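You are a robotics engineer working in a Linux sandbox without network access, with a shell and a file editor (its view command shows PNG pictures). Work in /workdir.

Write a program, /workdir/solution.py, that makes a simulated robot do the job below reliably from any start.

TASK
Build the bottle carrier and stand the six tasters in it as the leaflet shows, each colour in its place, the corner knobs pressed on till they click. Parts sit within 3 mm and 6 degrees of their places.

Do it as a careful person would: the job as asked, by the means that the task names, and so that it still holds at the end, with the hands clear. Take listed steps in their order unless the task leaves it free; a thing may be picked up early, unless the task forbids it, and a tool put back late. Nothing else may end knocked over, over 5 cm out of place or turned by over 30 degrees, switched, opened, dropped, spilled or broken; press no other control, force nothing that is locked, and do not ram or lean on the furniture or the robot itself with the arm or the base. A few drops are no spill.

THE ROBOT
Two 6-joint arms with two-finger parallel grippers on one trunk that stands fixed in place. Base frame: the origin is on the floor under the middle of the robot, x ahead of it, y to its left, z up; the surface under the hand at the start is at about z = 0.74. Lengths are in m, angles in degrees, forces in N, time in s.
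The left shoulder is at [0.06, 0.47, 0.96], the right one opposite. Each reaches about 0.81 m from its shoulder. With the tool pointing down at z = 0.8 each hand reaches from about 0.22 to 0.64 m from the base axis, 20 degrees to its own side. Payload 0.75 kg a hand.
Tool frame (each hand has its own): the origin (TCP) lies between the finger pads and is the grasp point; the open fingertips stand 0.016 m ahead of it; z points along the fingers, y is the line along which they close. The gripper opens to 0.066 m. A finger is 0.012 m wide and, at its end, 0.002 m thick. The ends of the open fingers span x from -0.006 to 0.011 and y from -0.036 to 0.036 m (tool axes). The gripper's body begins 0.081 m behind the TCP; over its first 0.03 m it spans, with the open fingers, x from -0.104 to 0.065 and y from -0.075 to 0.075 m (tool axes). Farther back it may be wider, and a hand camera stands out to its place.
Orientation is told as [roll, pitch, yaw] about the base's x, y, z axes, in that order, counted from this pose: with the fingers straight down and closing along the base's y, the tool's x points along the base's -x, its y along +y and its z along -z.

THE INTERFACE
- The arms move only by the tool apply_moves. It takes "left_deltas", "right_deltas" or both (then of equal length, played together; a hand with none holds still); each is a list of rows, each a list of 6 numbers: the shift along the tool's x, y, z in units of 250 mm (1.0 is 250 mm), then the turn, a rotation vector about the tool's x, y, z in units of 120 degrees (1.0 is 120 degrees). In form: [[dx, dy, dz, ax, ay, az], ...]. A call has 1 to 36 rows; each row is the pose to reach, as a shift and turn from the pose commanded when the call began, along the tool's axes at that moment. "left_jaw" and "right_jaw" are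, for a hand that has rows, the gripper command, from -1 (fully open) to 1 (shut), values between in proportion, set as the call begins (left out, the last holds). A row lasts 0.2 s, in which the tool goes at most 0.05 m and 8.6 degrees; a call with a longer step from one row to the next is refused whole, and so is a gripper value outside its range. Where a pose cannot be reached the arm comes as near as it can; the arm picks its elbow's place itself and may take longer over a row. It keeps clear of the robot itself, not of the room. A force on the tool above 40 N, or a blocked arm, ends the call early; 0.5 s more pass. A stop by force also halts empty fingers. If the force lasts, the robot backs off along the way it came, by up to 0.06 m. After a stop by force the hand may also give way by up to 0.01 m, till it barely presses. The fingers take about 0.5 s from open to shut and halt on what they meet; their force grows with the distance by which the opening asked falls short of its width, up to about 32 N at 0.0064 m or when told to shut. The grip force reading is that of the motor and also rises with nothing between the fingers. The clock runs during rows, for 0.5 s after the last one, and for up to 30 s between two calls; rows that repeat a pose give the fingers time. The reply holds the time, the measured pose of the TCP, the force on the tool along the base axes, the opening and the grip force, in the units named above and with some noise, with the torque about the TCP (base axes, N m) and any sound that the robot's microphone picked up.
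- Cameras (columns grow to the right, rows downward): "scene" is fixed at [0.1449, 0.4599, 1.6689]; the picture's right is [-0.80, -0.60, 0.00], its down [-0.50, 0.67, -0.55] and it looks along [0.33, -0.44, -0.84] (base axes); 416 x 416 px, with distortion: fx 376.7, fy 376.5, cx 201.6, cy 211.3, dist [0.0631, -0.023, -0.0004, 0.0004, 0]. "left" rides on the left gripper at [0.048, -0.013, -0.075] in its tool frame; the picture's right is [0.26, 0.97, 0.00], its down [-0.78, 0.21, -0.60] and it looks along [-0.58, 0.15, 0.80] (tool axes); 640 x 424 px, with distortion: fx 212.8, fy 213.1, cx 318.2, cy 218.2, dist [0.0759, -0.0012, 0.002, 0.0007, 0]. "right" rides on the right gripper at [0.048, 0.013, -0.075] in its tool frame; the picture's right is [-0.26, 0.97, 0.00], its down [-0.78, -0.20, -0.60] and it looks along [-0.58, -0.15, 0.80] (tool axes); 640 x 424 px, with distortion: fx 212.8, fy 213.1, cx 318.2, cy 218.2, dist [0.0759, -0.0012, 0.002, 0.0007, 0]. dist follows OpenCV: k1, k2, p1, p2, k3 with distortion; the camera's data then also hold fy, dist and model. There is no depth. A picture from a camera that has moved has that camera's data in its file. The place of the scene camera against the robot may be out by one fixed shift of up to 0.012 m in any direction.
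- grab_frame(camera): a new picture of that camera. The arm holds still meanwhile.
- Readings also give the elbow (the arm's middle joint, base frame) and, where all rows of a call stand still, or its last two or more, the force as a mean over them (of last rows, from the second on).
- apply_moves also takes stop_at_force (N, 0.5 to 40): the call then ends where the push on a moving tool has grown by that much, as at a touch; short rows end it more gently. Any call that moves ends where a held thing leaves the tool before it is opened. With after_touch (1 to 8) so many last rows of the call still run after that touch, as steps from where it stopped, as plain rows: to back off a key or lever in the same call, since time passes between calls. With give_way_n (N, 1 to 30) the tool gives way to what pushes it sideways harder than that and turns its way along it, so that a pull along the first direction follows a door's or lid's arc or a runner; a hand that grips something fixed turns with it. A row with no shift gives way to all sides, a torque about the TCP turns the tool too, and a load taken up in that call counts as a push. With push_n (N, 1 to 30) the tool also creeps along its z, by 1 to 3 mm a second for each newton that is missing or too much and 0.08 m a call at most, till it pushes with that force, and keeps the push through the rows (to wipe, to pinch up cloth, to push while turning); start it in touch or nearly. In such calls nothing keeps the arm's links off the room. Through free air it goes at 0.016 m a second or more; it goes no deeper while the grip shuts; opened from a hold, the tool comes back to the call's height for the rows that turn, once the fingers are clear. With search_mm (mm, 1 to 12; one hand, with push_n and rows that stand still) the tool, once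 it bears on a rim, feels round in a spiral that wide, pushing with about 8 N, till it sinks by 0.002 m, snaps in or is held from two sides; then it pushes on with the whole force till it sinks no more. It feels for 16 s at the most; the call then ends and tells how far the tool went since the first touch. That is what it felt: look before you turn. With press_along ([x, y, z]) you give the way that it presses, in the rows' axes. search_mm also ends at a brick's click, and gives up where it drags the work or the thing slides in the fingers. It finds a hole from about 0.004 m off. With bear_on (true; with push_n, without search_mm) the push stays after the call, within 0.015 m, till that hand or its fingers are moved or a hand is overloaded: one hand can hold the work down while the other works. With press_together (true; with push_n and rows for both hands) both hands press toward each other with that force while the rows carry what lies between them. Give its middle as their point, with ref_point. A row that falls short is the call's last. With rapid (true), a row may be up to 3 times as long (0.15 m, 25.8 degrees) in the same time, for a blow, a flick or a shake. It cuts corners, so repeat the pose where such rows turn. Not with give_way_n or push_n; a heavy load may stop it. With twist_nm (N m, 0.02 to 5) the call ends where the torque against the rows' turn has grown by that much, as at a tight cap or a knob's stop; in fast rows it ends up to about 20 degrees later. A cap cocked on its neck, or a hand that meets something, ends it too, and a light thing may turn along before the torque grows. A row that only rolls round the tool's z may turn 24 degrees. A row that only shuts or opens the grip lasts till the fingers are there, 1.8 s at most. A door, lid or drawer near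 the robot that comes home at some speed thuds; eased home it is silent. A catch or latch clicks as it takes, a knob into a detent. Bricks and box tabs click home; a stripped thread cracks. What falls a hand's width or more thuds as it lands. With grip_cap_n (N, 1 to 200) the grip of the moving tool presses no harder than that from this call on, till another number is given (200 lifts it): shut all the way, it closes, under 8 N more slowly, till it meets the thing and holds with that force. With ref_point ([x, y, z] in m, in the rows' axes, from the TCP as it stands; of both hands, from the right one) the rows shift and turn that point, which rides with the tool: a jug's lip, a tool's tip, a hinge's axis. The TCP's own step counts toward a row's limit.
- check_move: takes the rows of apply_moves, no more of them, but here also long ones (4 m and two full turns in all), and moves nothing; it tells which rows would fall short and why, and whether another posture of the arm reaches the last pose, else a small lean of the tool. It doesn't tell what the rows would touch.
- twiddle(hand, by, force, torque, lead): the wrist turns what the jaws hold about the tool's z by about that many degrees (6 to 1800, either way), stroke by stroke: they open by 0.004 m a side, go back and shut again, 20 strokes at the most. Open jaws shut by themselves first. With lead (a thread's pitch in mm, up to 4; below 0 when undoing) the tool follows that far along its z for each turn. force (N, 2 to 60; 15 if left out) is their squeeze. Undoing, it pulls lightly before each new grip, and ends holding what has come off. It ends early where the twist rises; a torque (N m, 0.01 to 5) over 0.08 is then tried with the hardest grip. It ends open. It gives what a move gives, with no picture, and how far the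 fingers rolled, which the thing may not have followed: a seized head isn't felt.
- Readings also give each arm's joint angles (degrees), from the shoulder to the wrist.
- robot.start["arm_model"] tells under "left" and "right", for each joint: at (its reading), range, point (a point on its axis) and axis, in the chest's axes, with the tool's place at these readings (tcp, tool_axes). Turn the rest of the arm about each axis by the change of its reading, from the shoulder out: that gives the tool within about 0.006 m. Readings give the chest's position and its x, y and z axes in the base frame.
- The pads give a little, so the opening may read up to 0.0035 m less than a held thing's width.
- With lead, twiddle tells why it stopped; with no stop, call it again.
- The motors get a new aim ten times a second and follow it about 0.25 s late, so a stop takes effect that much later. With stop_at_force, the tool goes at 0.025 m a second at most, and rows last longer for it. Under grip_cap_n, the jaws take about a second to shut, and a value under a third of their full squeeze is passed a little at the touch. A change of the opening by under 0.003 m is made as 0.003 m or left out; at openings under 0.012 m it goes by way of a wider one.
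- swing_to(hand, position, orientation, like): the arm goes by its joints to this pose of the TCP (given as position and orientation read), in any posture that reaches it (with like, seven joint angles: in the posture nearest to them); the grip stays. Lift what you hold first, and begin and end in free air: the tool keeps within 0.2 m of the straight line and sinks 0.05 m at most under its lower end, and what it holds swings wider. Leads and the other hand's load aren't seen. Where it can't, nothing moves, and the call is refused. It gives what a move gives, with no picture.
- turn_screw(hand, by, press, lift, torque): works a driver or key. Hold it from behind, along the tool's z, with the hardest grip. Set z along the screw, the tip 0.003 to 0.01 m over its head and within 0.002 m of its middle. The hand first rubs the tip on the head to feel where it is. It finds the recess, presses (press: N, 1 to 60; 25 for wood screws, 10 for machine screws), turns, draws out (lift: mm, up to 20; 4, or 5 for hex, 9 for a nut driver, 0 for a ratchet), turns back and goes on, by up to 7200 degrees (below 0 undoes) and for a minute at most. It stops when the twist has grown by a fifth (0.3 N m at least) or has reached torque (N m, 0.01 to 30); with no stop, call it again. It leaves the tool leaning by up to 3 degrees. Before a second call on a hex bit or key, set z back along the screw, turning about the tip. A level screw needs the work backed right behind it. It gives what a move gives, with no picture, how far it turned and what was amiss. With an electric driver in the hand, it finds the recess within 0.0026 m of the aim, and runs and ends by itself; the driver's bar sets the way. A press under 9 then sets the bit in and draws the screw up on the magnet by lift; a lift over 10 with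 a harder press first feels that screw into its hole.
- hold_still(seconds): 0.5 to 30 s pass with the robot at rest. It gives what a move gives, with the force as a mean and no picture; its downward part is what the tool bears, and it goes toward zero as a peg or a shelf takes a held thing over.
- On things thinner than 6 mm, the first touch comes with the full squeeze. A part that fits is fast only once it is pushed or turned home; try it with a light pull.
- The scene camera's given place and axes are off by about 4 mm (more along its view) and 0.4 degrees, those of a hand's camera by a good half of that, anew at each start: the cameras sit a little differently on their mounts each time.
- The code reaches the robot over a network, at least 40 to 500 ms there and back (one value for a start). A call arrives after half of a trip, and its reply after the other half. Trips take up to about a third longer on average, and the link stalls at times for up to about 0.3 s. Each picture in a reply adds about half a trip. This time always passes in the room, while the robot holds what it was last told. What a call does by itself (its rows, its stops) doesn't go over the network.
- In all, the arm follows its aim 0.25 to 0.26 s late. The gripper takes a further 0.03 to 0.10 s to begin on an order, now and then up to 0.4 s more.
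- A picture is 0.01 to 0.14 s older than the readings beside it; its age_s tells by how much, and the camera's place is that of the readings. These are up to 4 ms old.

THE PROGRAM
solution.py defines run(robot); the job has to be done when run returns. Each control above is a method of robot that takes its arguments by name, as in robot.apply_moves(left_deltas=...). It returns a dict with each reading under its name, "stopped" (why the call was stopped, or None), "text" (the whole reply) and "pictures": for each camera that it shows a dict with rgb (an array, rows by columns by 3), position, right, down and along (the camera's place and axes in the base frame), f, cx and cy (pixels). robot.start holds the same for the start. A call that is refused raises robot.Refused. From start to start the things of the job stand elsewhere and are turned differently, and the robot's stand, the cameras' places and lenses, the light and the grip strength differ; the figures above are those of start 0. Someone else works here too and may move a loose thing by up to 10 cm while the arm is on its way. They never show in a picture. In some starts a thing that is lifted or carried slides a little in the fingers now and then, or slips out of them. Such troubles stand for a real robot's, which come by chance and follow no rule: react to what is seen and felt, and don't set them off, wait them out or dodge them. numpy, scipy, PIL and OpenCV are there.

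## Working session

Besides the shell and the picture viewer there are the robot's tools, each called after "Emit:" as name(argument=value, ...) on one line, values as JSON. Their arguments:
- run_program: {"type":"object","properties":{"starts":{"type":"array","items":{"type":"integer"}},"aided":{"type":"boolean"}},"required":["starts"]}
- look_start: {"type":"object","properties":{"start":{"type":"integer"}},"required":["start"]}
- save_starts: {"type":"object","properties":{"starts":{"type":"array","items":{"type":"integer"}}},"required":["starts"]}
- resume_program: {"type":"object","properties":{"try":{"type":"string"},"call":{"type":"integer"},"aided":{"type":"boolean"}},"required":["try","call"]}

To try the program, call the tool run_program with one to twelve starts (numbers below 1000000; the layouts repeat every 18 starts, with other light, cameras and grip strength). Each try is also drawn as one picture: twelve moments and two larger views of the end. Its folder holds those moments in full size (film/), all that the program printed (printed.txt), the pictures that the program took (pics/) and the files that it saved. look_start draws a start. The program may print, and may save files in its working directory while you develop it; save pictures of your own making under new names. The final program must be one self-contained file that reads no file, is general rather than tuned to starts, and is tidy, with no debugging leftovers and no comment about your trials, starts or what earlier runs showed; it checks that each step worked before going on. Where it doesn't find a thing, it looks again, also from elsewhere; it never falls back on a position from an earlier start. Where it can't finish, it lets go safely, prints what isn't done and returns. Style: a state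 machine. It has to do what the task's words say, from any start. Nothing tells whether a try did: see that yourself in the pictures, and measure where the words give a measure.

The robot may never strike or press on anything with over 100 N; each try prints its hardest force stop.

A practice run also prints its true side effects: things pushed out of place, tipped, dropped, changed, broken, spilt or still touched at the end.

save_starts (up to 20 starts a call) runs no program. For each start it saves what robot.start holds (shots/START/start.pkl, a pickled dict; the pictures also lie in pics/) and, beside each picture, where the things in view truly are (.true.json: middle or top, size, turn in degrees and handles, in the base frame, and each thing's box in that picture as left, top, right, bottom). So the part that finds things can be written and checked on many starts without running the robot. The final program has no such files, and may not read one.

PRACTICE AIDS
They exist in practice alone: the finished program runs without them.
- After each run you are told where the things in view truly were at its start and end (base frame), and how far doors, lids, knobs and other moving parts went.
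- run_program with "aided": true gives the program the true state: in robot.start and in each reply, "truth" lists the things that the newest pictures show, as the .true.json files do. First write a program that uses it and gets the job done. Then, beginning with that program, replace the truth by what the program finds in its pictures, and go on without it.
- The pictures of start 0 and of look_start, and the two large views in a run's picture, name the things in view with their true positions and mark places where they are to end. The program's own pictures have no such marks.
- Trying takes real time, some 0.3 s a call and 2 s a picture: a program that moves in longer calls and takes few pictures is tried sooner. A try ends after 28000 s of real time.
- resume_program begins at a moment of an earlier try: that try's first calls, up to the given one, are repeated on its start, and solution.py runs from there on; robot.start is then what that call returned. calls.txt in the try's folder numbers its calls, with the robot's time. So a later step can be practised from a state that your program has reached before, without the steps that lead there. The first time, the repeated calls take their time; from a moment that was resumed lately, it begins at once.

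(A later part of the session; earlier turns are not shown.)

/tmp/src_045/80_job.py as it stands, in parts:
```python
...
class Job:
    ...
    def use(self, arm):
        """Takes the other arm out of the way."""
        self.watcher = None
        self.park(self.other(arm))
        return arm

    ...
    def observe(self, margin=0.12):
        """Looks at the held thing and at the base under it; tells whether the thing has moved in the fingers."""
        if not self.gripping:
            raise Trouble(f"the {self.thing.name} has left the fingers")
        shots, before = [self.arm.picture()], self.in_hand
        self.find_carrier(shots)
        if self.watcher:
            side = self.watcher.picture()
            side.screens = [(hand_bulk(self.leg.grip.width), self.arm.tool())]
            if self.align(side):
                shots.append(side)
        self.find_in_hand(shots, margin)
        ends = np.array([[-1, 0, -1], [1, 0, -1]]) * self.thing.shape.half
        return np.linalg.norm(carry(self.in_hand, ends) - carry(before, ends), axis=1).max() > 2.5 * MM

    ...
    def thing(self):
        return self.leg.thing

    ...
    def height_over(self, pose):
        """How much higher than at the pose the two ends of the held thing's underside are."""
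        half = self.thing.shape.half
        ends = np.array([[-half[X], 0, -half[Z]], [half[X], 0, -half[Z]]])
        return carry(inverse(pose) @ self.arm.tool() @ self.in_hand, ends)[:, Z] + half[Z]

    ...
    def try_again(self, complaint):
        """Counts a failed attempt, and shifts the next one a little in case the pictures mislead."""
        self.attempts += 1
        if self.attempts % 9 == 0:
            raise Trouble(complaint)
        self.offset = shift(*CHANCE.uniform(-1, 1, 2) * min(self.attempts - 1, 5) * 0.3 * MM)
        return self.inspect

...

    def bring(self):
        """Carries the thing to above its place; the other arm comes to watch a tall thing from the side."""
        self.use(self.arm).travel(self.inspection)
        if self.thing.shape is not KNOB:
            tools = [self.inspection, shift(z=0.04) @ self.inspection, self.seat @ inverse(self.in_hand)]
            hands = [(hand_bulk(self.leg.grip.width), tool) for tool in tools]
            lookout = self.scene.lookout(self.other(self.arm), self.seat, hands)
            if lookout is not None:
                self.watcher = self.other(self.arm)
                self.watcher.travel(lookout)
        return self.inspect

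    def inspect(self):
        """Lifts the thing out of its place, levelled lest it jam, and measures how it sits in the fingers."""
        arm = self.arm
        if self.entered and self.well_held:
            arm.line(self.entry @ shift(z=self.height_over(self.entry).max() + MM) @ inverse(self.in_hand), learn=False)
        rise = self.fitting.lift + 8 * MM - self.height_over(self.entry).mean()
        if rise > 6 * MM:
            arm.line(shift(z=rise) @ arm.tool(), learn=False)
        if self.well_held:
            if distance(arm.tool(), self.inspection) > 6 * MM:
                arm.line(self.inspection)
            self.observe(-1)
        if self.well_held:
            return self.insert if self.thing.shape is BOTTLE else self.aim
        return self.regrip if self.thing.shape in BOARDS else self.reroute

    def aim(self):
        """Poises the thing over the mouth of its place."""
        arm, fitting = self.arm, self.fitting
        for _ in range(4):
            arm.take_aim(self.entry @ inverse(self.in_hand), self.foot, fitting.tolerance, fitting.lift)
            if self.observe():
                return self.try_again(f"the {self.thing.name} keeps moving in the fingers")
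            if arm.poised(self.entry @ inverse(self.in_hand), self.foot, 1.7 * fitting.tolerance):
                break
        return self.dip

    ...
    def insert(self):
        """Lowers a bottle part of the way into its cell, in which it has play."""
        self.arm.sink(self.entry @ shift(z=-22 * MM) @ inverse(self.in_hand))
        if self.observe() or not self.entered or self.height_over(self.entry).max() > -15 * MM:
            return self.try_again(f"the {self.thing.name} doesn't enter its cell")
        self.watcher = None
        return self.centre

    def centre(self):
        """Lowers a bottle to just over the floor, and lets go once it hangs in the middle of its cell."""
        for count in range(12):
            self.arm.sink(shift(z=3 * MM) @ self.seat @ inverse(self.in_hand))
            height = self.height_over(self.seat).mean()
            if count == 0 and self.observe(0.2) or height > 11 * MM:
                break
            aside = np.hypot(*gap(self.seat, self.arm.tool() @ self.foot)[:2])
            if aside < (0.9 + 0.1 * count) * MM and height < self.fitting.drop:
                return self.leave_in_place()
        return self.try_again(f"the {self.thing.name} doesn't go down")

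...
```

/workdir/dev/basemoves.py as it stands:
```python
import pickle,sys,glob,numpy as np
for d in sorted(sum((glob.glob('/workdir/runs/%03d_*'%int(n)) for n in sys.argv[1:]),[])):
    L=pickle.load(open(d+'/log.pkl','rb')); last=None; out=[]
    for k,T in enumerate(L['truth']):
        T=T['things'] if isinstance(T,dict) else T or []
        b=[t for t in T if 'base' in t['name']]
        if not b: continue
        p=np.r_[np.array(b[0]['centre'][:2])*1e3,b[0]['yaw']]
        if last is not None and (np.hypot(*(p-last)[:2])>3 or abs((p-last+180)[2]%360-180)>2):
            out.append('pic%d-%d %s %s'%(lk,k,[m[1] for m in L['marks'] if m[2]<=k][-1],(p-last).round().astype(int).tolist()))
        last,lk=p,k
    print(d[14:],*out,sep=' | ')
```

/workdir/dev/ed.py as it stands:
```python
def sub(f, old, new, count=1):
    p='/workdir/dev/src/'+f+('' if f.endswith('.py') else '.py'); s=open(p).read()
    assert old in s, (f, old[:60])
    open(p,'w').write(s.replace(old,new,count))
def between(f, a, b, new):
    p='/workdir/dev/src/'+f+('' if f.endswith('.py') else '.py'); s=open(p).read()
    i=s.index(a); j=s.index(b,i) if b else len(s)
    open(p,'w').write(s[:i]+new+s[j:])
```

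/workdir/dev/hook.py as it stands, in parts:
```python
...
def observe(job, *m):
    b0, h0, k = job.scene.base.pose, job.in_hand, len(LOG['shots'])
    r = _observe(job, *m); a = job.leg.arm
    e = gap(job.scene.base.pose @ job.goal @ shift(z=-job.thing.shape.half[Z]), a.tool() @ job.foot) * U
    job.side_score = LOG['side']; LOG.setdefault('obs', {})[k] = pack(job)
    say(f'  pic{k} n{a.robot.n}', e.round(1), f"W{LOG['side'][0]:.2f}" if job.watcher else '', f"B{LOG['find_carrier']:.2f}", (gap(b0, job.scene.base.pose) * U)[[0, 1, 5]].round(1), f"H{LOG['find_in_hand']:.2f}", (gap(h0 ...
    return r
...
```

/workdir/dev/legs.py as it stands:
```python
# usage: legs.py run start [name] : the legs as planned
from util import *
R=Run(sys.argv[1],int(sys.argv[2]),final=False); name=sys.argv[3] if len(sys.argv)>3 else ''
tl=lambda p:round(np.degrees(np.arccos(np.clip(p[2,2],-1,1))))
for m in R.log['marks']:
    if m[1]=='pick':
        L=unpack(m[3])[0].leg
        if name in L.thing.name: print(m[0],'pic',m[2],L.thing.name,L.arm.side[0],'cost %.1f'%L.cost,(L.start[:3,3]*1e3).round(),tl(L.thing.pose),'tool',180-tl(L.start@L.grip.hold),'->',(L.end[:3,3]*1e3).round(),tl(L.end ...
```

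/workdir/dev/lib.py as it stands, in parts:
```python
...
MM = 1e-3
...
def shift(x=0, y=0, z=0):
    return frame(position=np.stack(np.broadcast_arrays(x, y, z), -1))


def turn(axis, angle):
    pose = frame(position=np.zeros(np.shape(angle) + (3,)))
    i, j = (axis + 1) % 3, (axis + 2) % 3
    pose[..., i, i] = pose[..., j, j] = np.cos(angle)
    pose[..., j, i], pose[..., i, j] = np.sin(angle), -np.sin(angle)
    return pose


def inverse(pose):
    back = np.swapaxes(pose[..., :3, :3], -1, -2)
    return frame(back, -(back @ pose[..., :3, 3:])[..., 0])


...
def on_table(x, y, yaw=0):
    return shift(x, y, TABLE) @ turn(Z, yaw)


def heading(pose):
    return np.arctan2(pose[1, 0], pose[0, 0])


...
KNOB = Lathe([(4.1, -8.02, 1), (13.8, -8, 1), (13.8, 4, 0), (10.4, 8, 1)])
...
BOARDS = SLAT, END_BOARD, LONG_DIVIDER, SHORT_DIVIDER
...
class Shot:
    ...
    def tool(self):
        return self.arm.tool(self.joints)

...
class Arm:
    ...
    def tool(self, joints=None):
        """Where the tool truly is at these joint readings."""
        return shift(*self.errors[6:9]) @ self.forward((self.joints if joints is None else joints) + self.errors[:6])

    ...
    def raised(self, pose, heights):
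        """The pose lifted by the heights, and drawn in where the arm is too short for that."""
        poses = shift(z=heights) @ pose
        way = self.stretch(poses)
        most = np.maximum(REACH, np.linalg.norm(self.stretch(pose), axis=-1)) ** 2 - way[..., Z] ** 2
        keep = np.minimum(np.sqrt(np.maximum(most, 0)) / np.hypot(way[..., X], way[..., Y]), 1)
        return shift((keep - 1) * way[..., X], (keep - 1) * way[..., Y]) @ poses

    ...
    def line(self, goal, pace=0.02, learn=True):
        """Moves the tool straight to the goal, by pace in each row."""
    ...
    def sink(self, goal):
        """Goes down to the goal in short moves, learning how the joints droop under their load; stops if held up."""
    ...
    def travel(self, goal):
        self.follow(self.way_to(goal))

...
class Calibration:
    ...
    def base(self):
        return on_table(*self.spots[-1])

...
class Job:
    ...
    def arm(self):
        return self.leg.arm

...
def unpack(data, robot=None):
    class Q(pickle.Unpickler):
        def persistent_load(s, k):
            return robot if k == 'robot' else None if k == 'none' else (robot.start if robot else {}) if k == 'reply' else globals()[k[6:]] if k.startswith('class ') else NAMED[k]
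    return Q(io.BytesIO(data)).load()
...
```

```bash
cd /workdir/dev; d=$(ls -d ../runs/045*start65); grep -A2 "insert" $d/said.txt | grep -v "^--" | cut -c1-170 | head -50; cat src/60_finding.py
```

```text
[710 insert red bottle r pic215]
  pic215 n716 [ 1.  -0.6 37.4  0.1  0.1  0.1] W0.79 B0.76 [-0.3 -0.1 -0.1] H0.60  F -2.9 T dz-0 t0
[716 centre red bottle r pic217]
[750 insert yellow bottle r pic224]
  pic224 n757 [-1.9 -2.5 41.  -1.6  0.6  0.8] W0.81 B0.71 [-0.2  0.1 -0.1] H0.73 [-0.4  0.7  0.3] F -2.5 T dz-1 t1
[757 inspect yellow bottle r pic226]
[761 insert yellow bottle r pic228]
  pic228 n767 [-1.6 -3.1 37.3 -1.8  0.1  1.6] W0.78 B0.71 [-0.6 -0.7 -0.3] H0.76 [-0.3  0.1  0.1] F -4.0 T dz-2 t1
[767 inspect yellow bottle r pic230]
[780 insert yellow bottle r pic234]
  pic234 n787 [ 0.6 -1.6 38.8 -1.4  0.2  0.8] W0.80 B0.68 [ 0.2 -0.2 -0. ] H0.69 [-0.1  0.1  0.2] F -3.8 T dz-2 t1
[787 inspect yellow bottle r pic236]
[791 insert yellow bottle r pic238]
  pic238 n798 [-1.1 -2.4 38.6 -2.3  1.4  1.3] W0.77 B0.73 [ 0.5  0.5 -0. ] H0.74 [-1.1 -0.1  1.5] F -3.0 T dz-1 t1
[798 inspect yellow bottle r pic240]
[802 insert yellow bottle r pic242]
  pic242 n809 [-0.1  2.1 39.  -0.2  0.1  0.3] W0.77 B0.68 [ 0.1  0.1 -0. ] H0.72  F -3.4 T dz-2 t1
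[809 centre yellow bottle r pic244]
[884 insert green bottle l pic262]
  pic262 n890 [-1.2  1.  37.2  0.   0.3 -0.1] W0.73 B0.74 [-0.3  0.1 -0.1] H0.58  F -2.2 T dz-0 t1
[890 centre green bottle l pic264]
[920 insert green bottle r pic271]
  pic271 n927 [-1.   2.2 37.9  0.5  0.1 -0.2] W0.74 B0.71 [ 0.3 -0.2  0. ] H0.64  F -2.5 T dz-2 t1
[927 centre green bottle r pic273]
[976 insert yellow bottle r pic285]
  pic285 n983 [ 1.5 -1.2 39.9 -0.5 -0.5  0.4] W0.74 B0.69 [-0.1 -0.  -0.1] H0.71  F -4.0 T dz-1 t1
[983 centre yellow bottle r pic287]
[1018 insert red bottle r pic294]
  pic294 n1025 [ 1.8  2.6 37.2  1.9 -0.4 -1.2] W0.71 B0.71 [ 0.2 -0.2 -0.1] H0.61 [ 0.4 -0.4 -0.6] F -2.9 T dz-1 t2
[1025 inspect red bottle r pic296]
[1030 insert red bottle r pic298]
  pic298 n1036 [ 0.   0.2 36.7 -0.3 -0.2  0.5] W0.72 B0.70 [ 0.   0.1 -0.1] H0.67  F -3.2 T dz-2 t2
[1036 centre red bottle r pic300]
[1044 insert red bottle r pic302]
  pic302 n1049 [-0.7  2.4 38.7  0.4 -0.  -0.2]  B0.69 [ 0.1  0.2 -0. ] H0.89  F -1.9 T dz0 t1
[1049 centre red bottle r pic303]
[1058 insert red bottle r pic305]
  pic305 n1064 [-2.1 -5.1 39.2 -2.3  0.9  1.4]  B0.68 [ 0.2  0.  -0. ] H0.91 [-0.8  0.   0.8] F -3.8 T dz1 t2
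[1064 inspect red bottle r pic306]
[1067 insert red bottle r pic307]
  pic307 n1073 [ 0.3 -0.5 38.5 -0.2  0.  -0.3]  B0.69 [ 0.2  0.1 -0. ] H0.82  F -1.4 T dz0 t1
[1073 centre red bottle r pic308]


# ---------------------------------------------------------------- finding things

FLAT = spread((20, 20, 1), (0.3, 0.3, 5))
ROUND = spread(10, (25, 25, 0.01))


def peaks(merit, size, count):
    """Indices of the highest local maxima."""
    tops = np.argwhere(merit >= ndimage.maximum_filter(merit, size))
    return tops[np.argsort(-merit[tuple(tops.T)])[:count]]


def slab_guesses(shots, slab, colours, count=3, others=()):
    """Poses at which a patch of the slab's size and colours lies on the table, apart from the other things."""
    step, half = 5 * MM, slab.high[0]
    grid = table_grid(step, half[2])[:, :, 0]
    inner = np.minimum(sum(share(shots, colour, grid) for colour in colours), 1)
    for shape, pose in others:
        inner[shape.clearance(carry(inverse(pose), grid)) < 0.02] = 0
    table = share(shots, "table", grid)
    x, y = np.meshgrid(span(0.22, step), span(0.22, step), indexing="ij")
    yaws, merit = np.arange(0, np.pi, 5 * DEG), []
    for yaw in yaws:
        out = np.maximum(np.abs(x * np.cos(yaw) + y * np.sin(yaw)) - half[0],
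                         np.abs(y * np.cos(yaw) - x * np.sin(yaw)) - half[1])
        inside, around = (cv2.filter2D(image, -1, mask / mask.sum(), borderType=cv2.BORDER_CONSTANT)
                          for image, mask in ((inner, out < 0), (table, (out > 0) & (out < 0.025))))
        merit.append(inside * np.sqrt(np.maximum(around, 0)))
    return [on_table(*grid[i, j, :2], yaws[k]) for k, i, j in peaks(np.array(merit), (9, 11, 11), count)]


def fit_base_loosely(shot, guesses=()):
    """The base in one picture of a camera whose pose may be off by some degrees.

    The best fits so far are jolted and fitted anew, to get them off edges that are only nearly right.
    """
    doubt, eye, mask = spread(20, 5), shot.pose[:3, 3], shot.only("base")
    guesses = [*guesses, *(guess @ turn(Z, angle) for guess in slab_guesses([shot], BASE, ("base",))
                           for angle in span(25 * DEG, 25 * DEG))]
    fits = [fit(BASE, fit(BASE, guess, [mask], doubt, (16, 10, 6)).pose, [shot], doubt, (8, 5, 3, 2))
            for guess in guesses]
    for count in range(90):
        fits.sort(key=merit_of, reverse=True)
        if fits[0].score > 0.82 and fits[0].count > 200 and count > 8:
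            break
        pose, jolt = fits[min(CHANCE.geometric(0.5), len(fits)) - 1].pose, CHANCE.normal(size=7) * CHANCE.uniform(0.3, 1.5)
        pose = shift(*0.05 * jolt[6] * (pose[:3, 3] - eye)) @ pose @ motion(jolt[:6] * spread(3, 2.5))
        fits.append(fit(BASE, pose, [shot], doubt, (10, 6, 4, 2, 2)))
    return best_of(fits)


def find_base(shots):
    """Where the base stands, roughly; None unless one picture shows it clearly or two agree on it."""
    for guess in slab_guesses(shots, BASE, ("base",)):
        headings = []
        for shot in clearest(shots, BASE, guess, 3)[::-1]:
            found = fit_base_loosely(shot)
            if found.score > 0.7 and found.count > 150 and distance(found.pose, guess) < 0.09 and upright(found.pose):
                if found.score > 0.82 or any(abs(np.sin(heading(found.pose) - other)) < 0.1 for other in headings):
                    return on_table(*guess[:2, 3], heading(found.pose))
                headings.append(heading(found.pose))
    return None


def find_rack(shots, rack):
    """The rack, given as one shape with the boards in it."""
    fits = []
    for guess, half_turns in product(slab_guesses(shots, RACK, ("wood", "base", "dark"), 2), (0, 1)):
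        guess = guess @ turn(Z, half_turns * np.pi)
        views = clearest(shots, rack, guess, 4)
        axes = {X: span(16 * MM, 4 * MM), Y: span(24 * MM, 2 * MM), 5: span(4.5 * DEG, 1.5 * DEG)}
        fits.append(fit(rack, search(rack, guess, views, axes)[0], views, FLAT))
    return best_of(fits)


def find_tray(shots, others):
    """The tray, by its colour; where glare has washed that out, by its edges alone."""
    def fits(guess):
        views = clearest(shots, TRAY, guess, 8)
        return [fit(TRAY, guess @ turn(Z, angle), views, FLAT, (14, 10, 7, 5, 3, 2)) for angle in (0, np.pi / 2)]

    found = best_of(sum(map(fits, slab_guesses(shots, TRAY, ("wood", "vivid"), 3, others)), []))
    if found.score < 0.7:
        found = best_of([found, *fits(find_moved(TRAY, found.pose, clearest(shots, TRAY, found.pose, 5), others).pose)])
    return found


def table_outline(shots):
    """The corners of the table top, as far as the arms can work on it."""
    grid = table_grid(4 * MM, 0)[:, :, 0]
    grey = ndimage.binary_opening(share(shots, "table", grid, unless="vivid") > 0.5, np.ones((3, 3)))
    labels, _ = ndimage.label(grey)
    large = np.bincount(labels.ravel())[labels] > 150
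    return cv2.convexHull(grid[grey & large][:, :2].astype(np.float32))[:, 0].astype(float)


def inside(outline, points):
    """How far within the convex outline the points lie."""
    inward = unit(np.roll(outline, -1, 0) - outline)[:, ::-1] * [-1, 1]
    return (points[..., :2] @ inward.T - (outline * inward).sum(1)).min(-1)


def rings(*sizes):
    """Points on circles about z, each given as (radius, z) in mm."""
    return np.array([(r * np.cos(a), r * np.sin(a), z) for r, z in sizes for a in np.arange(6) * 60 * DEG]) * MM


def axes_at(*slopes, step):
    """Directions all round, at these angles from straight up; all in degrees."""
    return [(turn(Z, yaw * DEG) @ turn(Y, slope * DEG))[:3, 2]
            for slope in slopes for yaw in range(0, 360 if slope % 180 else 1, step)]


def fit_bottle(guess, shots, others=()):
    """A bottle near the guess; a lying one is tried both ways round."""
    views = clearest(shots, BOTTLE, guess, 7)
    masks = [shot.only("vivid") for shot in views]
    rough = [fit(BOTTLE.plain, guess @ turn(X, flip), masks, ROUND, (10, 6, 4), others).pose
             for flip in ((0,) if upright(guess) else (0, np.pi))]
    slipped = sorted((fit(BOTTLE, pose @ shift(z=slip), views, ROUND, (4,), others)
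                      for pose, slip in product(rough, span(24 * MM, 4 * MM))), key=merit_of)
    return best_of(fit(BOTTLE, found.pose, views, ROUND, (4, 3, 2), others) for found in slipped[-4:])


def colour_of(pose, shots):
    """The name of the bottle at this pose, by its colour; None if too little of it has one."""
    points = carry(pose, rings((12, -10), (12, 5), (6, 40)))
    most, colour = max((share(shots, colour, points).mean(), colour) for colour in ("red", "yellow", "green"))
    return f"{colour} bottle" if most > 0.1 and share(shots, "vivid", points).mean() > 0.5 else None


def find_bottles(shots, others, count):
    """Fits of the likeliest bottles that are not among the other things."""
    step = 6 * MM
    grid = table_grid(step, np.arange(0, 0.125, step), 0.3)
    evidence = share(shots, "vivid", grid) ** 2
    core = rings((15, -30), (15, -15), (15, 0), (15, 14), (7, 28), (7, 42))
    shell = rings((30, -25), (30, 5), (22, 42), (8, -55), (8, 57))
    found, taken, others = [], list(others), list(others)
    for _ in range(count + 3):
        if len(found) == count:
            break
        for shape, pose in taken:
            evidence[shape.clearance(carry(inverse(pose), grid)) < step] = 0
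        smooth = ndimage.uniform_filter(evidence, 3)
        middles, trials = grid[smooth >= 0.75 * smooth.max()], []
        for axis in axes_at(0, 68, 90, 102, step=15):
            within, around = (ndimage.map_coordinates(
                evidence, ((middles[:, None] + carry(along(axis, 0 * UP), points) - grid[0, 0, 0]) / step).T,
                order=1).mean(0) for points in (core, shell))
            merit = within - 0.6 * around
            trials.append((merit.max(), along(axis, middles[merit.argmax()])))
        guess = max(trials, key=lambda trial: trial[0])[1]
        bottle = fit_bottle(guess, shots, others)
        taken = [(BOTTLE, guess), (BOTTLE, bottle.pose)]
        if (bottle.score > 0.5 and colour_of(bottle.pose, shots) and abs(hover(BOTTLE, bottle.pose, others)) < 7 * MM
                and apart(bottle.pose[:3, 3], others)):
            found.append(bottle)
            others.append((BOTTLE, bottle.pose))
    return found


def open_views(shots, shape, pose, others, count):
    """The clearest of the pictures in which none of the other things hides the shape's middle."""
    views = [shot for shot in shots if not hidden(pose[None, :3, 3], shot.pose[:3, 3], others)[0]]
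    return clearest(views or shots, shape, pose, count)


def hover(shape, pose, others):
    """How far the shape is from touching the table or one of the other things."""
    points = carry(pose, shape.skin)
    return min([points[:, 2].min() - TABLE]
               + [other.clearance(carry(inverse(place), points)).min() for other, place in others])


def apart(point, others):
    """Whether the point lies outside the other things, the tray aside."""
    return all(shape is TRAY or shape.clearance(carry(inverse(pose), point[None]))[0] > 3 * MM for shape, pose in others)


def right_side_up(pose, shots):
    """From 1, where all pictures show a knob's hole on the side that this pose has it on, to -1, where none does."""
    votes = []
    for shot in shots:
        facing = unit(shot.pose[:3, 3] - pose[:3, 3]) @ pose[:3, Z]
        face = np.sign(facing) * KNOB.half[Z] / MM
        light, shown = shot.sample(shot.light, carry(pose, rings((1, face), (8, face))))
        if shown.all() and abs(facing) > 0.4:
            votes.append(np.sign(facing * (light[:6].mean() - 0.55 * np.median(light[6:].mean(1)))))
    return np.mean(votes) if votes else 0


def fit_knob(guess, shots, others):
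    """A knob near the guess, however it lies."""
    middle = guess[:3, 3]
    near = [(shape, pose) for shape, pose in others if shape.clearance(carry(inverse(pose), middle[None])) < 0.04]
    views = open_views(shots, KNOB, frame(position=middle), [other for other in others if other[0] is not TRAY], 6)
    masks = [shot.only("dark") for shot in views]
    middle = fit(KNOB.plain, frame(position=middle), masks, spread(10, 0.01), (10, 6)).pose[:3, 3]

    def merit(found):
        return found.score + 0.06 * right_side_up(found.pose, views) - 40 * abs(hover(KNOB, found.pose, near))

    rough = [fit(KNOB.plain, along(axis, middle), masks, spread(10, (4, 4, 0.01)), (6, 4))
             for axis in axes_at(0, 35, 90, step=30)]
    rough = sorted((fit(KNOB, found.pose, views, ROUND, (4, 3)) for found in rough), key=merit)
    flips = turn(X, np.array([0, np.pi]))
    flat = [fit(KNOB, shift(*middle) @ flip, views, spread(5, (1, 1, 0.01)), (5, 4, 3, 2), near) for flip in flips]
    aslant = [fit(KNOB, found.pose @ flip, views, ROUND, (3, 2, 2), near) for found in rough[-3:] for flip in flips]
    return max([fit(KNOB, guess, views, ROUND, (5, 3, 2, 2), near), *flat, *aslant], key=merit)


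def find_knobs(shots, others, outline, count):
    """Fits of the likeliest knobs that are not among the other things; those drawn on the leaflet fit less well."""
    grid = table_grid(3 * MM, np.arange(8, 24, 5) * MM, 0.3)
    dark = share(shots, "dark", grid, unless="vivid")
    blob = ndimage.uniform_filter(dark, (7, 7, 1)) - 0.8 * ndimage.uniform_filter(dark, (17, 17, 1))
    blob[inside(outline, grid) < -5 * MM] = 0
    found = []
    for index in map(tuple, peaks(blob, 7, count + 12)):
        if sum(merit > 1 for merit, _ in found) == count:
            break
        if apart(grid[index], others + [(KNOB, knob.pose) for _, knob in found]):
            knob = fit_knob(frame(position=grid[index]), shots, others)
            merit = merit_of(knob) + blob[index] / 2
            if merit > 0.85:
                found.append((merit, knob))
    return [knob for _, knob in sorted(found, key=lambda pair: -pair[0])[:count]]


def refit(shape, pose, shots, doubt, others=(), enough=0.7):
    """A thing that should be near the pose; it is sought a little farther where it doesn't show clearly there."""
    found = fit(shape, pose, shots, doubt, (5, 3, 2, 2), others)
    if found.score < enough:
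        axes = {X: span(10 * MM, MM), Y: span(10 * MM, MM), 5: span(min(1.5 * doubt[5], 6 * DEG), DEG)}
        found = best_of([found] + [fit(shape, guess, shots, doubt, others=others)
                                   for guess in search(shape, pose, shots, axes, others)])
    return found


def find_moved(shape, pose, shots, others):
    """A thing that has been pushed along the table from the pose."""
    axes = {X: span(0.12, 4 * MM), Y: span(0.12, 4 * MM)}
    guesses = [search(shape, pose @ turn(Z, yaw), shots, axes, best=1)[0] for yaw in span(42 * DEG, 3 * DEG)]
    return best_of(fit(shape, guess, shots, FLAT, (6, 4, 2, 2), others) for guess in guesses)


def find_seated(shape, seat, shots, others):
    """A part in its place; it counts as sitting higher only where that fits better."""
    doubt = spread((0.6, 0.6, 4), (0.7, 3, 0.5)) if shape in BOARDS else spread((2, 2, 4), (2, 2, 0.01))
    axes = {Z: np.arange(3, 62) * MM, 4: span(15 * DEG * (shape in BOARDS), DEG)}
    seated, *higher = (fit(shape, pose, shots, doubt, (3, 2, 2), others)
                       for pose in (seat, *search(shape, seat, shots, axes, others, 4)))
    if shape is BOTTLE:
        seated = fit(shape, seat, shots, spread((4, 4, 0.3), (0.1, 0.1, 0.01)), (7, 5, 3, 2, 2), others)
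    return best_of(higher) if best_of(higher).score > seated.score + 0.04 else seated


def between_pads(pose):
    """The nearest pose, in the tool frame, in which a thing's middle plane is that of the fingers."""
    return shift(pose[X, 3], 0, pose[Z, 3]) @ turn(Y, np.arctan2(-pose[X, Z], -pose[Z, Z])) @ DOWN


def fit_held(shape, in_hand, shots, others, margin):
    """The held thing, in the tool frame of the first picture's arm; a second picture shows it from the side.

    It counts as having slid or pivoted where enough of it shows and that fits better by the margin.
    """
    tool = shots[0].tool
    pads, held = tool @ PAD, Group([(shape, inverse(PAD) @ between_pads(in_hand))])
    doubt = spread((3, 0.15, 5), (0.3, 6, 0.15)) if shape in BOARDS else spread((3, 0.4, 5), (2, 6, 0.01))
    sides = [shot for shot in shots[1:] if len(shot.contour(held, pads, others)[0]) > 60]
    shots = shots[:1] + sides
    if sides:
        still = fit(held, pads, shots, np.minimum(doubt, spread(1, 1)), (3, 2, 2), others)
        axes = {X: span(8 * MM, 2 * MM), Z: span(16 * MM, MM), 4: span(24 * DEG, DEG)}
        rough, margin = search(held, pads, sides, axes, others, 4), max(margin / 2, 0.03)
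    else:
        still = fit(held, pads, shots, np.minimum(doubt, spread(0.1, 0.05)), (2,), others)
        rough = sorted((fit(held, shift(z=-slide) @ pads @ turn(Y, pivot), shots, doubt, (4,), others, pads)
                        for slide, pivot in product((0, 5 * MM, 10 * MM), span(15 * DEG, 3 * DEG))), key=merit_of)
        rough = [found.pose for found in rough[-6:]]
    found = best_of(fit(held, pose, shots, doubt, (3, 2, 2), others, pads) for pose in rough)
    if found.score < max(still.score + margin, 0.5) or min(found.count, still.count) < 30:
        if not sides:
            return still._replace(pose=in_hand)
        found = still
    return found._replace(pose=inverse(tool) @ found.pose @ held.members[0][1])
```

```bash
cd /workdir/dev; cat > t_reg.py <<'E'
from util import *; import re
rows=[]
for d in sorted(glob.glob('/workdir/runs/04[2345]_*')):
    L=pickle.load(open(d+'/log.pkl','rb')); M=L['marks']
    for i in range(len(M)-3):
        if [m[1] for m in M[i:i+3]]==['insert','centre','check']:
            try: A,B,C,D=(unpack(M[i+k][3])[0] for k in range(4))
            except Exception as e: continue
            dd=(B.arm.tool()@B.foot-B.arm.tool()@A.foot)[:2,3]
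            T=L['truth'][M[i+3][2]-1]; T=T['things'] if isinstance(T,dict) else T
            b=[t for t in T if 'base' in t['name']]
            if not b: continue
            b=b[0]; pb=on_table(*b['centre'][:2],np.radians(b['yaw']))
            if np.cos(np.radians(b['yaw'])-heading(C.scene.base.pose))<0: pb=pb@turn(Z,np.pi)
            s=(pb@C.goal)[:3,3]; t=min(T,key=lambda t:np.linalg.norm(s-t['centre']))
            e=np.array(t['centre'][:2])-s[:2]
            if np.hypot(*e)<.006: rows.append(np.r_[dd,e]*1e3)
r=np.array(rows); print(len(r),r.std(0)); x=r[:,:2].ravel(); y=r[:,2:].ravel(); print('slope',(x@y)/(x@x),'+-',y.std()/np.sqrt(x@x))
E
OMP_NUM_THREADS=1 python t_reg.py
```

```text
75 [0.33 0.31 1.14 1.15]
slope -0.6986103992332775 +- 0.2917461752732361
```

```bash
cd /workdir/dev; cat > e_tmp.py <<'E'
from ed import *
sub('80_job','under it; tells whether the thing has moved in the fingers."""','under it; returns how far the thing has moved in the fingers."""')
sub('80_job','axis=1).max() > 2.5 * MM','axis=1).max()')
sub('80_job','            if self.observe():\n','            if self.observe() > 2.5 * MM:\n')
sub('80_job','''        self.arm.sink(self.entry @ shift(z=-22 * MM) @ inverse(self.in_hand))
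        if self.observe() or not self.entered or self.height_over(self.entry).max() > -15 * MM:
            return self.try_again(f"the {self.thing.name} doesn't enter its cell")
        self.watcher = None
''','''        measured = self.in_hand
        self.arm.sink(self.entry @ shift(z=-22 * MM) @ inverse(measured))
        if self.observe() > 5 * MM or not self.entered or self.height_over(self.entry).max() > -15 * MM:
            return self.try_again(f"the {self.thing.name} doesn't enter its cell")
        self.in_hand, self.watcher = measured, None
''')
sub('80_job','if count == 0 and self.observe(0.2) or height','if count == 0 and self.observe(0.2) > 4 * MM or height')
sub('80_job','arm.line(shift(z=rise) @ arm.tool(), learn=False)','arm.line(arm.raised(arm.tool(), rise), learn=False)')
between('80_job','    def bring(self):','        if self.thing.shape is not KNOB:','''    def bring(self):
        """Carries the thing to above its place; the other arm comes to watch a tall thing from the side.

        A board is first looked at from higher up, as it hangs low if it has pivoted in the fingers.
        """
        board = self.thing.shape in BOARDS
        self.use(self.arm).travel(self.arm.raised(self.inspection, 0.025 * board))
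''')
sub('80_job','''                self.watcher.travel(lookout)
''','''                self.watcher.travel(lookout)
        if board:
            self.observe()
''')
sub('hook_dummy','','') if 0 else None
s=open('hook.py').read().replace("round(1) if r else '', 'F'","round(1) if r > 2.5 * MM else '', 'F'"); open('hook.py','w').write(s)
E
python e_tmp.py; cd /workdir; python dev/mk.py dev/x_all.py; cat dev/x_all.py; grep -n "def bring" -A22 dev/src/80_job.py
```

```text
def run(robot):
    drive(robot, lambda job, state: job.troubles > 5)
458:    def bring(self):
459-        """Carries the thing to above its place; the other arm comes to watch a tall thing from the side.
460-
461-        A board is first looked at from higher up, as it hangs low if it has pivoted in the fingers.
462-        """
463-        board = self.thing.shape in BOARDS
464-        self.use(self.arm).travel(self.arm.raised(self.inspection, 0.025 * board))
465-        if self.thing.shape is not KNOB:
466-            tools = [self.inspection, shift(z=0.04) @ self.inspection, self.seat @ inverse(self.in_hand)]
467-            hands = [(hand_bulk(self.leg.grip.width), tool) for tool in tools]
468-            lookout = self.scene.lookout(self.other(self.arm), self.seat, hands)
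469-            if lookout is not None:
470-                self.watcher = self.other(self.arm)
471-                self.watcher.travel(lookout)
472-        if board:
473-            self.observe()
474-        return self.inspect
475-
476-    def inspect(self):
477-        """Lifts the thing out of its place, levelled lest it jam, and measures how it sits in the fingers."""
478-        arm = self.arm
479-        if self.entered and self.well_held:
480-            arm.line(self.entry @ shift(z=self.height_over(self.entry).max() + MM) @ inverse(self.in_hand), learn=False)
```

Emit:
run_program(starts=[90,79,81,82,84], aided=true)

```text
start 90: the program ran to its end; ended at 2278 s after 923 calls; force stops 0; side effects: none; picture: runs/046_start90/film.png
truly, at the start (base frame, m): carrier base middle [0.419, 0.043, 0.782], turned 22.0 degrees; side slat middle [0.332, 0.337, 0.765], turned -90.0 degrees; side slat middle [0.368, 0.337, 0.765], turned -90.0 degrees; side slat middle [0.404, 0.337, 0.765], turned -90.0 degrees; side slat middle [0.44, 0.336, 0.765], turned -90.0 degrees; long divider middle [0.476, 0.336, 0.772], turned -90.0 degrees; short divider middle [0.512, 0.336, 0.772], turned -90.0 degrees; short divider middle [0.548, 0.336, 0.772], turned -90.0 degrees; end board middle [0.584, 0.336, 0.78], turned -90.0 degrees; end board middle [0.62, 0.336, 0.78], turned -90.0 degrees; berry taster bottle middle [0.625, -0.239, 0.788], turned 167.0 degrees; ginger taster bottle middle [0.465, -0.302, 0.798], turned 130.0 degrees; lime taster bottle middle [0.544, -0.379, 0.798], turned 40.0 degrees; lime taster bottle middle [0.425, -0.23, 0.798], turned -108.0 degrees; ginger taster bottle middle [0.621, -0.387, 0.788], turned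 -149.0 degrees; berry taster bottle middle [0.286, -0.166, 0.788], turned 64.0 degrees
truly, at the end (base frame, m): carrier base middle [0.361, 0.042, 0.782], turned 2.0 degrees; side slat middle [0.36, 0.096, 0.769], turned 2.0 degrees; side slat middle [0.363, -0.012, 0.769], turned 2.0 degrees; side slat middle [0.36, 0.096, 0.799], turned 2.0 degrees; side slat middle [0.363, -0.012, 0.799], turned 2.0 degrees; long divider middle [0.361, 0.043, 0.776], turned 2.0 degrees; short divider middle [0.335, 0.042, 0.776], turned 94.0 degrees; short divider middle [0.388, 0.043, 0.776], turned -87.0 degrees; end board middle [0.28, 0.039, 0.784], turned 92.0 degrees; end board middle [0.442, 0.044, 0.784], turned 92.0 degrees; berry taster bottle middle [0.413, 0.018, 0.802], turned -177.0 degrees; ginger taster bottle middle [0.362, 0.015, 0.802], turned 130.0 degrees; lime taster bottle middle [0.414, 0.07, 0.802], turned 86.0 degrees; lime taster bottle middle [0.31, 0.014, 0.802], turned -108.0 degrees; ginger taster bottle middle [0.36, 0.068, 0.802], turned -104.0 degrees; berry taster bottle middle [0.308, 0.068, 0.802], turned -27.0 degrees

start 79: the program ran to its end; ended at 2289 s after 988 calls; force stops 0; side effects: none; picture: runs/046_start79/film.png
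truly, at the start (base frame, m): carrier base middle [0.532, -0.024, 0.782], turned 80.0 degrees; side slat middle [0.35, 0.219, 0.765], turned -93.0 degrees; side slat middle [0.386, 0.217, 0.765], turned -93.0 degrees; side slat middle [0.422, 0.215, 0.765], turned -93.0 degrees; side slat middle [0.458, 0.213, 0.765], turned -93.0 degrees; long divider middle [0.494, 0.211, 0.772], turned -93.0 degrees; short divider middle [0.53, 0.209, 0.772], turned -93.0 degrees; short divider middle [0.566, 0.207, 0.772], turned -93.0 degrees; end board middle [0.602, 0.205, 0.78], turned -93.0 degrees; end board middle [0.638, 0.203, 0.78], turned -93.0 degrees; berry taster bottle middle [0.35, -0.221, 0.788], turned -33.0 degrees; ginger taster bottle middle [0.402, -0.375, 0.798], turned 25.0 degrees; lime taster bottle middle [0.672, -0.267, 0.788], turned -69.0 degrees; lime taster bottle middle [0.433, -0.264, 0.798], turned -92.0 degrees; ginger taster bottle middle [0.52, -0.389, 0.798], turned -67.0 degrees; berry taster bottle middle [0.532, -0.277, 0.798], turned 126.0 degrees
truly, at the end (base frame, m): carrier base middle [0.4, 0.042, 0.782], turned -1.0 degrees; side slat middle [0.401, 0.095, 0.769], turned -1.0 degrees; side slat middle [0.399, -0.013, 0.769], turned -1.0 degrees; side slat middle [0.401, 0.096, 0.799], turned -1.0 degrees; side slat middle [0.399, -0.013, 0.799], turned -1.0 degrees; long divider middle [0.401, 0.042, 0.776], turned -1.0 degrees; short divider middle [0.374, 0.042, 0.776], turned 90.0 degrees; short divider middle [0.427, 0.041, 0.776], turned 89.0 degrees; end board middle [0.32, 0.043, 0.784], turned -91.0 degrees; end board middle [0.481, 0.041, 0.784], turned -91.0 degrees; berry taster bottle middle [0.453, 0.013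, 0.802], turned 177.0 degrees; ginger taster bottle middle [0.401, 0.067, 0.802], turned 10.0 degrees; lime taster bottle middle [0.347, 0.015, 0.802], turned 21.0 degrees; lime taster bottle middle [0.454, 0.066, 0.802], turned 117.0 degrees; ginger taster bottle middle [0.399, 0.014, 0.802], turned 143.0 degrees; berry taster bottle middle [0.348, 0.069, 0.802], turned 156.0 degrees

start 81: the program ran to its end; ended at 2276 s after 947 calls; force stops 0; side effects: none; picture: runs/046_start81/film.png
truly, at the start (base frame, m): carrier base middle [0.504, 0.204, 0.782], turned 66.0 degrees; side slat middle [0.361, 0.469, 0.765], turned -94.0 degrees; side slat middle [0.396, 0.466, 0.765], turned -94.0 degrees; side slat middle [0.432, 0.463, 0.765], turned -94.0 degrees; side slat middle [0.468, 0.461, 0.765], turned -94.0 degrees; long divider middle [0.504, 0.458, 0.772], turned -94.0 degrees; short divider middle [0.54, 0.455, 0.772], turned -94.0 degrees; short divider middle [0.576, 0.453, 0.772], turned -94.0 degrees; end board middle [0.612, 0.45, 0.78], turned -94.0 degrees; end board middle [0.648, 0.447, 0.78], turned -94.0 degrees; berry taster bottle middle [0.584, -0.104, 0.798], turned 82.0 degrees; ginger taster bottle middle [0.308, -0.186, 0.762], turned 93.0 degrees; lime taster bottle middle [0.58, -0.204, 0.798], turned 63.0 degrees; lime taster bottle middle [0.51, -0.226, 0.798], turned 78.0 degrees; ginger taster bottle middle [0.66, -0.099, 0.788], turned 179.0 degrees; berry taster bottle middle [0.606, -0.015, 0.798], turned -24.0 degrees
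truly, at the end (base frame, m): carrier base middle [0.41, 0.102, 0.782], turned 0.0 degrees; side slat middle [0.41, 0.048, 0.769], turned 0.0 degrees; side slat middle [0.41, 0.156, 0.799], turned 0.0 degrees; side slat middle [0.41, 0.048, 0.799], turned 0.0 degrees; long divider middle [0.41, 0.103, 0.776], turned 0.0 degrees; short divider middle [0.384, 0.102, 0.776], turned 90.0 degrees; short divider middle [0.437, 0.102, 0.776], turned 90.0 degrees; end board middle [0.329, 0.102, 0.784], turned 90.0 degrees; end board middle [0.49, 0.101, 0.784], turned 90.0 degrees; berry taster bottle middle [0.358, 0.129, 0.802], turned 142.0 degrees; ginger taster bottle middle [0.41, 0.076, 0.802], turned -17.0 degrees; lime taster bottle middle [0.357, 0.076, 0.802], turned 123.0 degrees; lime taster bottle middle [0.463, 0.127, 0.802], turned 77.0 degrees; ginger taster bottle middle [0.411, 0.129, 0.802], turned -120.0 degrees; berry taster bottle middle [0.464, 0.077, 0.802], turned -24.0 degrees; corner knob middle [0.493, 0.045, 0.823], turned -75.0 degrees

start 82: the program ran to its end; ended at 2787 s after 1097 calls; force stops 0; side effects: none; picture: runs/046_start82/film.png
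truly, at the start (base frame, m): carrier base middle [0.425, 0.036, 0.782], turned -24.0 degrees; side slat middle [0.29, 0.326, 0.765], turned -89.0 degrees; side slat middle [0.326, 0.327, 0.765], turned -89.0 degrees; side slat middle [0.362, 0.328, 0.765], turned -89.0 degrees; side slat middle [0.398, 0.329, 0.765], turned -89.0 degrees; long divider middle [0.434, 0.329, 0.772], turned -89.0 degrees; short divider middle [0.47, 0.33, 0.772], turned -89.0 degrees; short divider middle [0.506, 0.331, 0.772], turned -89.0 degrees; end board middle [0.542, 0.332, 0.78], turned -89.0 degrees; end board middle [0.578, 0.332, 0.78], turned -89.0 degrees; berry taster bottle middle [0.616, -0.24, 0.788], turned -12.0 degrees; ginger taster bottle middle [0.436, -0.35, 0.798], turned -79.0 degrees; lime taster bottle middle [0.51, -0.312, 0.798], turned 138.0 degrees; lime taster bottle middle [0.427, -0.245, 0.798], turned 92.0 degrees; ginger taster bottle middle [0.563, -0.39, 0.798], turned -55.0 degrees; berry taster bottle middle [0.306, -0.264, 0.788], turned 178.0 degrees
truly, at the end (base frame, m): carrier base middle [0.368, 0.069, 0.782], turned -3.0 degrees; side slat middle [0.371, 0.123, 0.769], turned -3.0 degrees; side slat middle [0.365, 0.014, 0.769], turned -3.0 degrees; side slat middle [0.371, 0.123, 0.799], turned -3.0 degrees; side slat middle [0.365, 0.014, 0.799], turned -3.0 degrees; long divider middle [0.367, 0.07, 0.776], turned -3.0 degrees; short divider middle [0.341, 0.07, 0.776], turned 87.0 degrees; end board middle [0.287, 0.073, 0.784], turned 87.0 degrees; end board middle [0.449, 0.065, 0.784], turned 87.0 degrees; berry taster bottle middle [0.318, 0.097, 0.802], turned 30.0 degrees; ginger taster bottle middle [0.367, 0.043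, 0.802], turned 131.0 degrees; lime taster bottle middle [0.315, 0.046, 0.802], turned 139.0 degrees; lime taster bottle middle [0.42, 0.092, 0.802], turned -59.0 degrees; ginger taster bottle middle [0.369, 0.095, 0.802], turned -11.0 degrees; berry taster bottle middle [0.419, 0.041, 0.802], turned 27.0 degrees; corner knob middle [0.454, 0.122, 0.823], turned 50.0 degrees
pick: the knob isn't where it was
pick: the right arm didn't get there: stopped in row 5 (right hand): the held thing left the tool; the commanded pose is now the measured one

start 84: the program ran to its end; ended at 2634 s after 1044 calls; force stops 0; side effects: none; picture: runs/046_start84/film.png
truly, at the start (base frame, m): carrier base middle [0.479, 0.083, 0.782], turned 66.0 degrees; side slat middle [0.394, 0.339, 0.765], turned -87.0 degrees; side slat middle [0.43, 0.341, 0.765], turned -87.0 degrees; side slat middle [0.466, 0.343, 0.765], turned -87.0 degrees; side slat middle [0.502, 0.344, 0.765], turned -87.0 degrees; long divider middle [0.538, 0.346, 0.772], turned -87.0 degrees; short divider middle [0.574, 0.348, 0.772], turned -87.0 degrees; short divider middle [0.61, 0.35, 0.772], turned -87.0 degrees; end board middle [0.646, 0.352, 0.78], turned -87.0 degrees; end board middle [0.682, 0.354, 0.78], turned -87.0 degrees; berry taster bottle middle [0.408, -0.107, 0.788], turned -49.0 degrees; ginger taster bottle middle [0.523, -0.307, 0.798], turned 154.0 degrees; lime taster bottle middle [0.715, -0.306, 0.788], turned -165.0 degrees; lime taster bottle middle [0.56, -0.181, 0.798], turned -176.0 degrees; ginger taster bottle middle [0.647, -0.215, 0.798], turned 97.0 degrees; berry taster bottle middle [0.394, -0.186, 0.788], turned -169.0 degrees
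truly, at the end (base frame, m): carrier base middle [0.439, 0.117, 0.782], turned 89.0 degrees; side slat middle [0.385, 0.117, 0.769], turned -91.0 degrees; side slat middle [0.493, 0.116, 0.799], turned -91.0 degrees; side slat middle [0.385, 0.117, 0.799], turned -91.0 degrees; long divider middle [0.439, 0.117, 0.776], turned -91.0 degrees; short divider middle [0.439, 0.143, 0.776], turned -2.0 degrees; short divider middle [0.438, 0.091, 0.776], turned -1.0 degrees; end board middle [0.439, 0.198, 0.784], turned 179.0 degrees; end board middle [0.437, 0.036, 0.784], turned -1.0 degrees; berry taster bottle middle [0.465, 0.171, 0.802], turned -136.0 degrees; ginger taster bottle middle [0.413, 0.118, 0.802], turned -41.0 degrees; lime taster bottle middle [0.413, 0.171, 0.802], turned -136.0 degrees; lime taster bottle middle [0.463, 0.064, 0.802], turned -41.0 degrees; ginger taster bottle middle [0.466, 0.117, 0.802], turned 178.0 degrees; berry taster bottle middle [0.413, 0.065, 0.802], turned -139.0 degrees; corner knob middle [0.382, 0.201, 0.823], turned 68.0 degrees
```

```bash
cd /workdir/dev; python judge.py 46; python basemoves.py 46; for d in ../runs/046*; do echo $d snaps $(grep -c "SOUND.*snap" $d/said.txt) thuds $(grep -c "SOUND.*thud" $d/said.txt); done; python legs.py 46 82 knob; grep -B8 -A6 TROUBLE ../runs/046_start82/said.txt | cut -c1-170
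```

```text
046_start79 15 []
046_start81 15 []
046_start82 15 []
046_start84 15 []
046_start90 15 []
side slat 20 mean [0.2 0.4 0.2 0.6 0.  0. ] max [0.9 1.2 0.2 1.2 0.  0. ]
long divider 5 mean [0.4 0.6 0.2 0.9 0.  1.2] max [1.1 1.  0.2 1.4 0.  2. ]
short divider 10 mean [0.6 0.4 0.2 0.8 0.5 0. ] max [1.2 0.9 0.2 1.3 2.  0. ]
end board 10 mean [0.4 0.5 0.2 0.7 0.  0. ] max [0.7 1.4 0.2 1.5 0.  0. ]
bottle 30 mean [0.7 0.8 0.2 1.2 0.  0. ] max [1.9 1.8 0.2 2.3 0.  0. ]
046_start79 | pic31-32 place_base [-121, 55, -81] | pic46-47 place_base [-7, 9, 0]
046_start81 | pic31-32 place_base [-93, -104, -66]
046_start82 | pic31-32 place_base [-66, 20, 23] | pic251-252 check [12, 14, -2]
046_start84 | pic31-32 place_base [-38, 32, 23]
046_start90 | pic31-32 place_base [-55, -3, -22]
../runs/046_start79 snaps 4 thuds 0
../runs/046_start81 snaps 4 thuds 0
../runs/046_start82 snaps 4 thuds 0
../runs/046_start84 snaps 4 thuds 0
../runs/046_start90 snaps 4 thuds 0
478 pic 174 knob r cost 2.5 [ 368. -365.  758.] 2 tool 0 -> [279.  -2. 822.] 0 tool 0 PLACE
522 pic 184 knob r cost 3.3 [ 332. -198.  748.] 0 tool 16 -> [282. 111. 823.] 0 tool 16 PLACE
577 pic 194 knob r cost 10.2 [ 503. -148.  754.] 88 tool 0 -> [475. -95. 754.] 90 tool 2 
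597 pic 200 knob r cost 7.5 [477. -96. 754.] 89 tool 57 -> [447.  -7. 823.] 0 tool 32 PLACE
676 pic 220 knob r cost 6.3 [ 610. -321.  748.] 1 tool 0 -> [340. -95. 748.] 0 tool 0 
700 pic 226 knob l cost 3.5 [341. -95. 748.] 1 tool 16 -> [449. 106. 822.] 0 tool 16 PLACE
753 pic 246 knob r cost 6.0 [386. -60. 748.] 1 tool 32 -> [449. 106. 823.] 0 tool 32 PLACE
[676 pick knob r pic220]
  find_again pic220 0.87 90 [ 0.1  0.2 -1.6 -0.9 -2.2 -0. ]
  find_again pic221 0.63 91 [ 0.1 -0.   0.3  0.   0.7 -0. ]
  find_again pic221 0.76 180 [-0.1  0.1 -0.4 -0.4 -0.5 -0. ]
[687 set_down knob r pic222]
  find_again pic225 0.94 263 [-0.   0.  -0.  -0.3  0.7 -0. ]
[700 choose knob r pic226]
[700 pick knob l pic226]
TROUBLE pick the knob isn't where it was
[705 recover knob l pic227]
[713 survey knob l pic227]
[748 take_stock knob l pic244]
[753 choose knob l pic246]
[753 pick knob r pic246]
  find_again pic246 0.88 90 [-1.  -0.4  0.9  0.3  1.5 -0. ]
--
  pic278 n888 [-2.7  0.7  3.5  0.4  1.6 -0. ]  B0.68 [0.2 0.1 0. ] H0.82 [-0.8  1.2  1.4] F -2.9 T dz-4 t1
[893 check green bottle r pic279]
  seated 0.64 [ 1.6  0.8 -0.2  0.   0.  -0. ]
[900 choose green bottle r pic281]
[900 pick green bottle r pic281]
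  find_again pic281 0.79 244 [-0.2 -0.8  1.5  0.   0.3  0. ]
  find_again pic282 0.78 246 [-0.3 -1.   1.5  1.5 -0.2 -0. ]
  find_again pic282 0.77 490 [ 0.2  0.3 -0.8 -0.3  0.2 -0. ]
TROUBLE pick the right arm didn't get there: stopped in row 5 (right hand): the held thing left the tool; the commanded pose is now the measured one
[911 recover green bottle r pic283]
[921 survey green bottle r pic283]
[957 take_stock green bottle r pic300]
[962 choose green bottle r pic302]
[962 pick green bottle r pic302]
  find_again pic302 0.78 245 [-0.3 -0.7  1.3  0.1 -0.4 -0. ]
```

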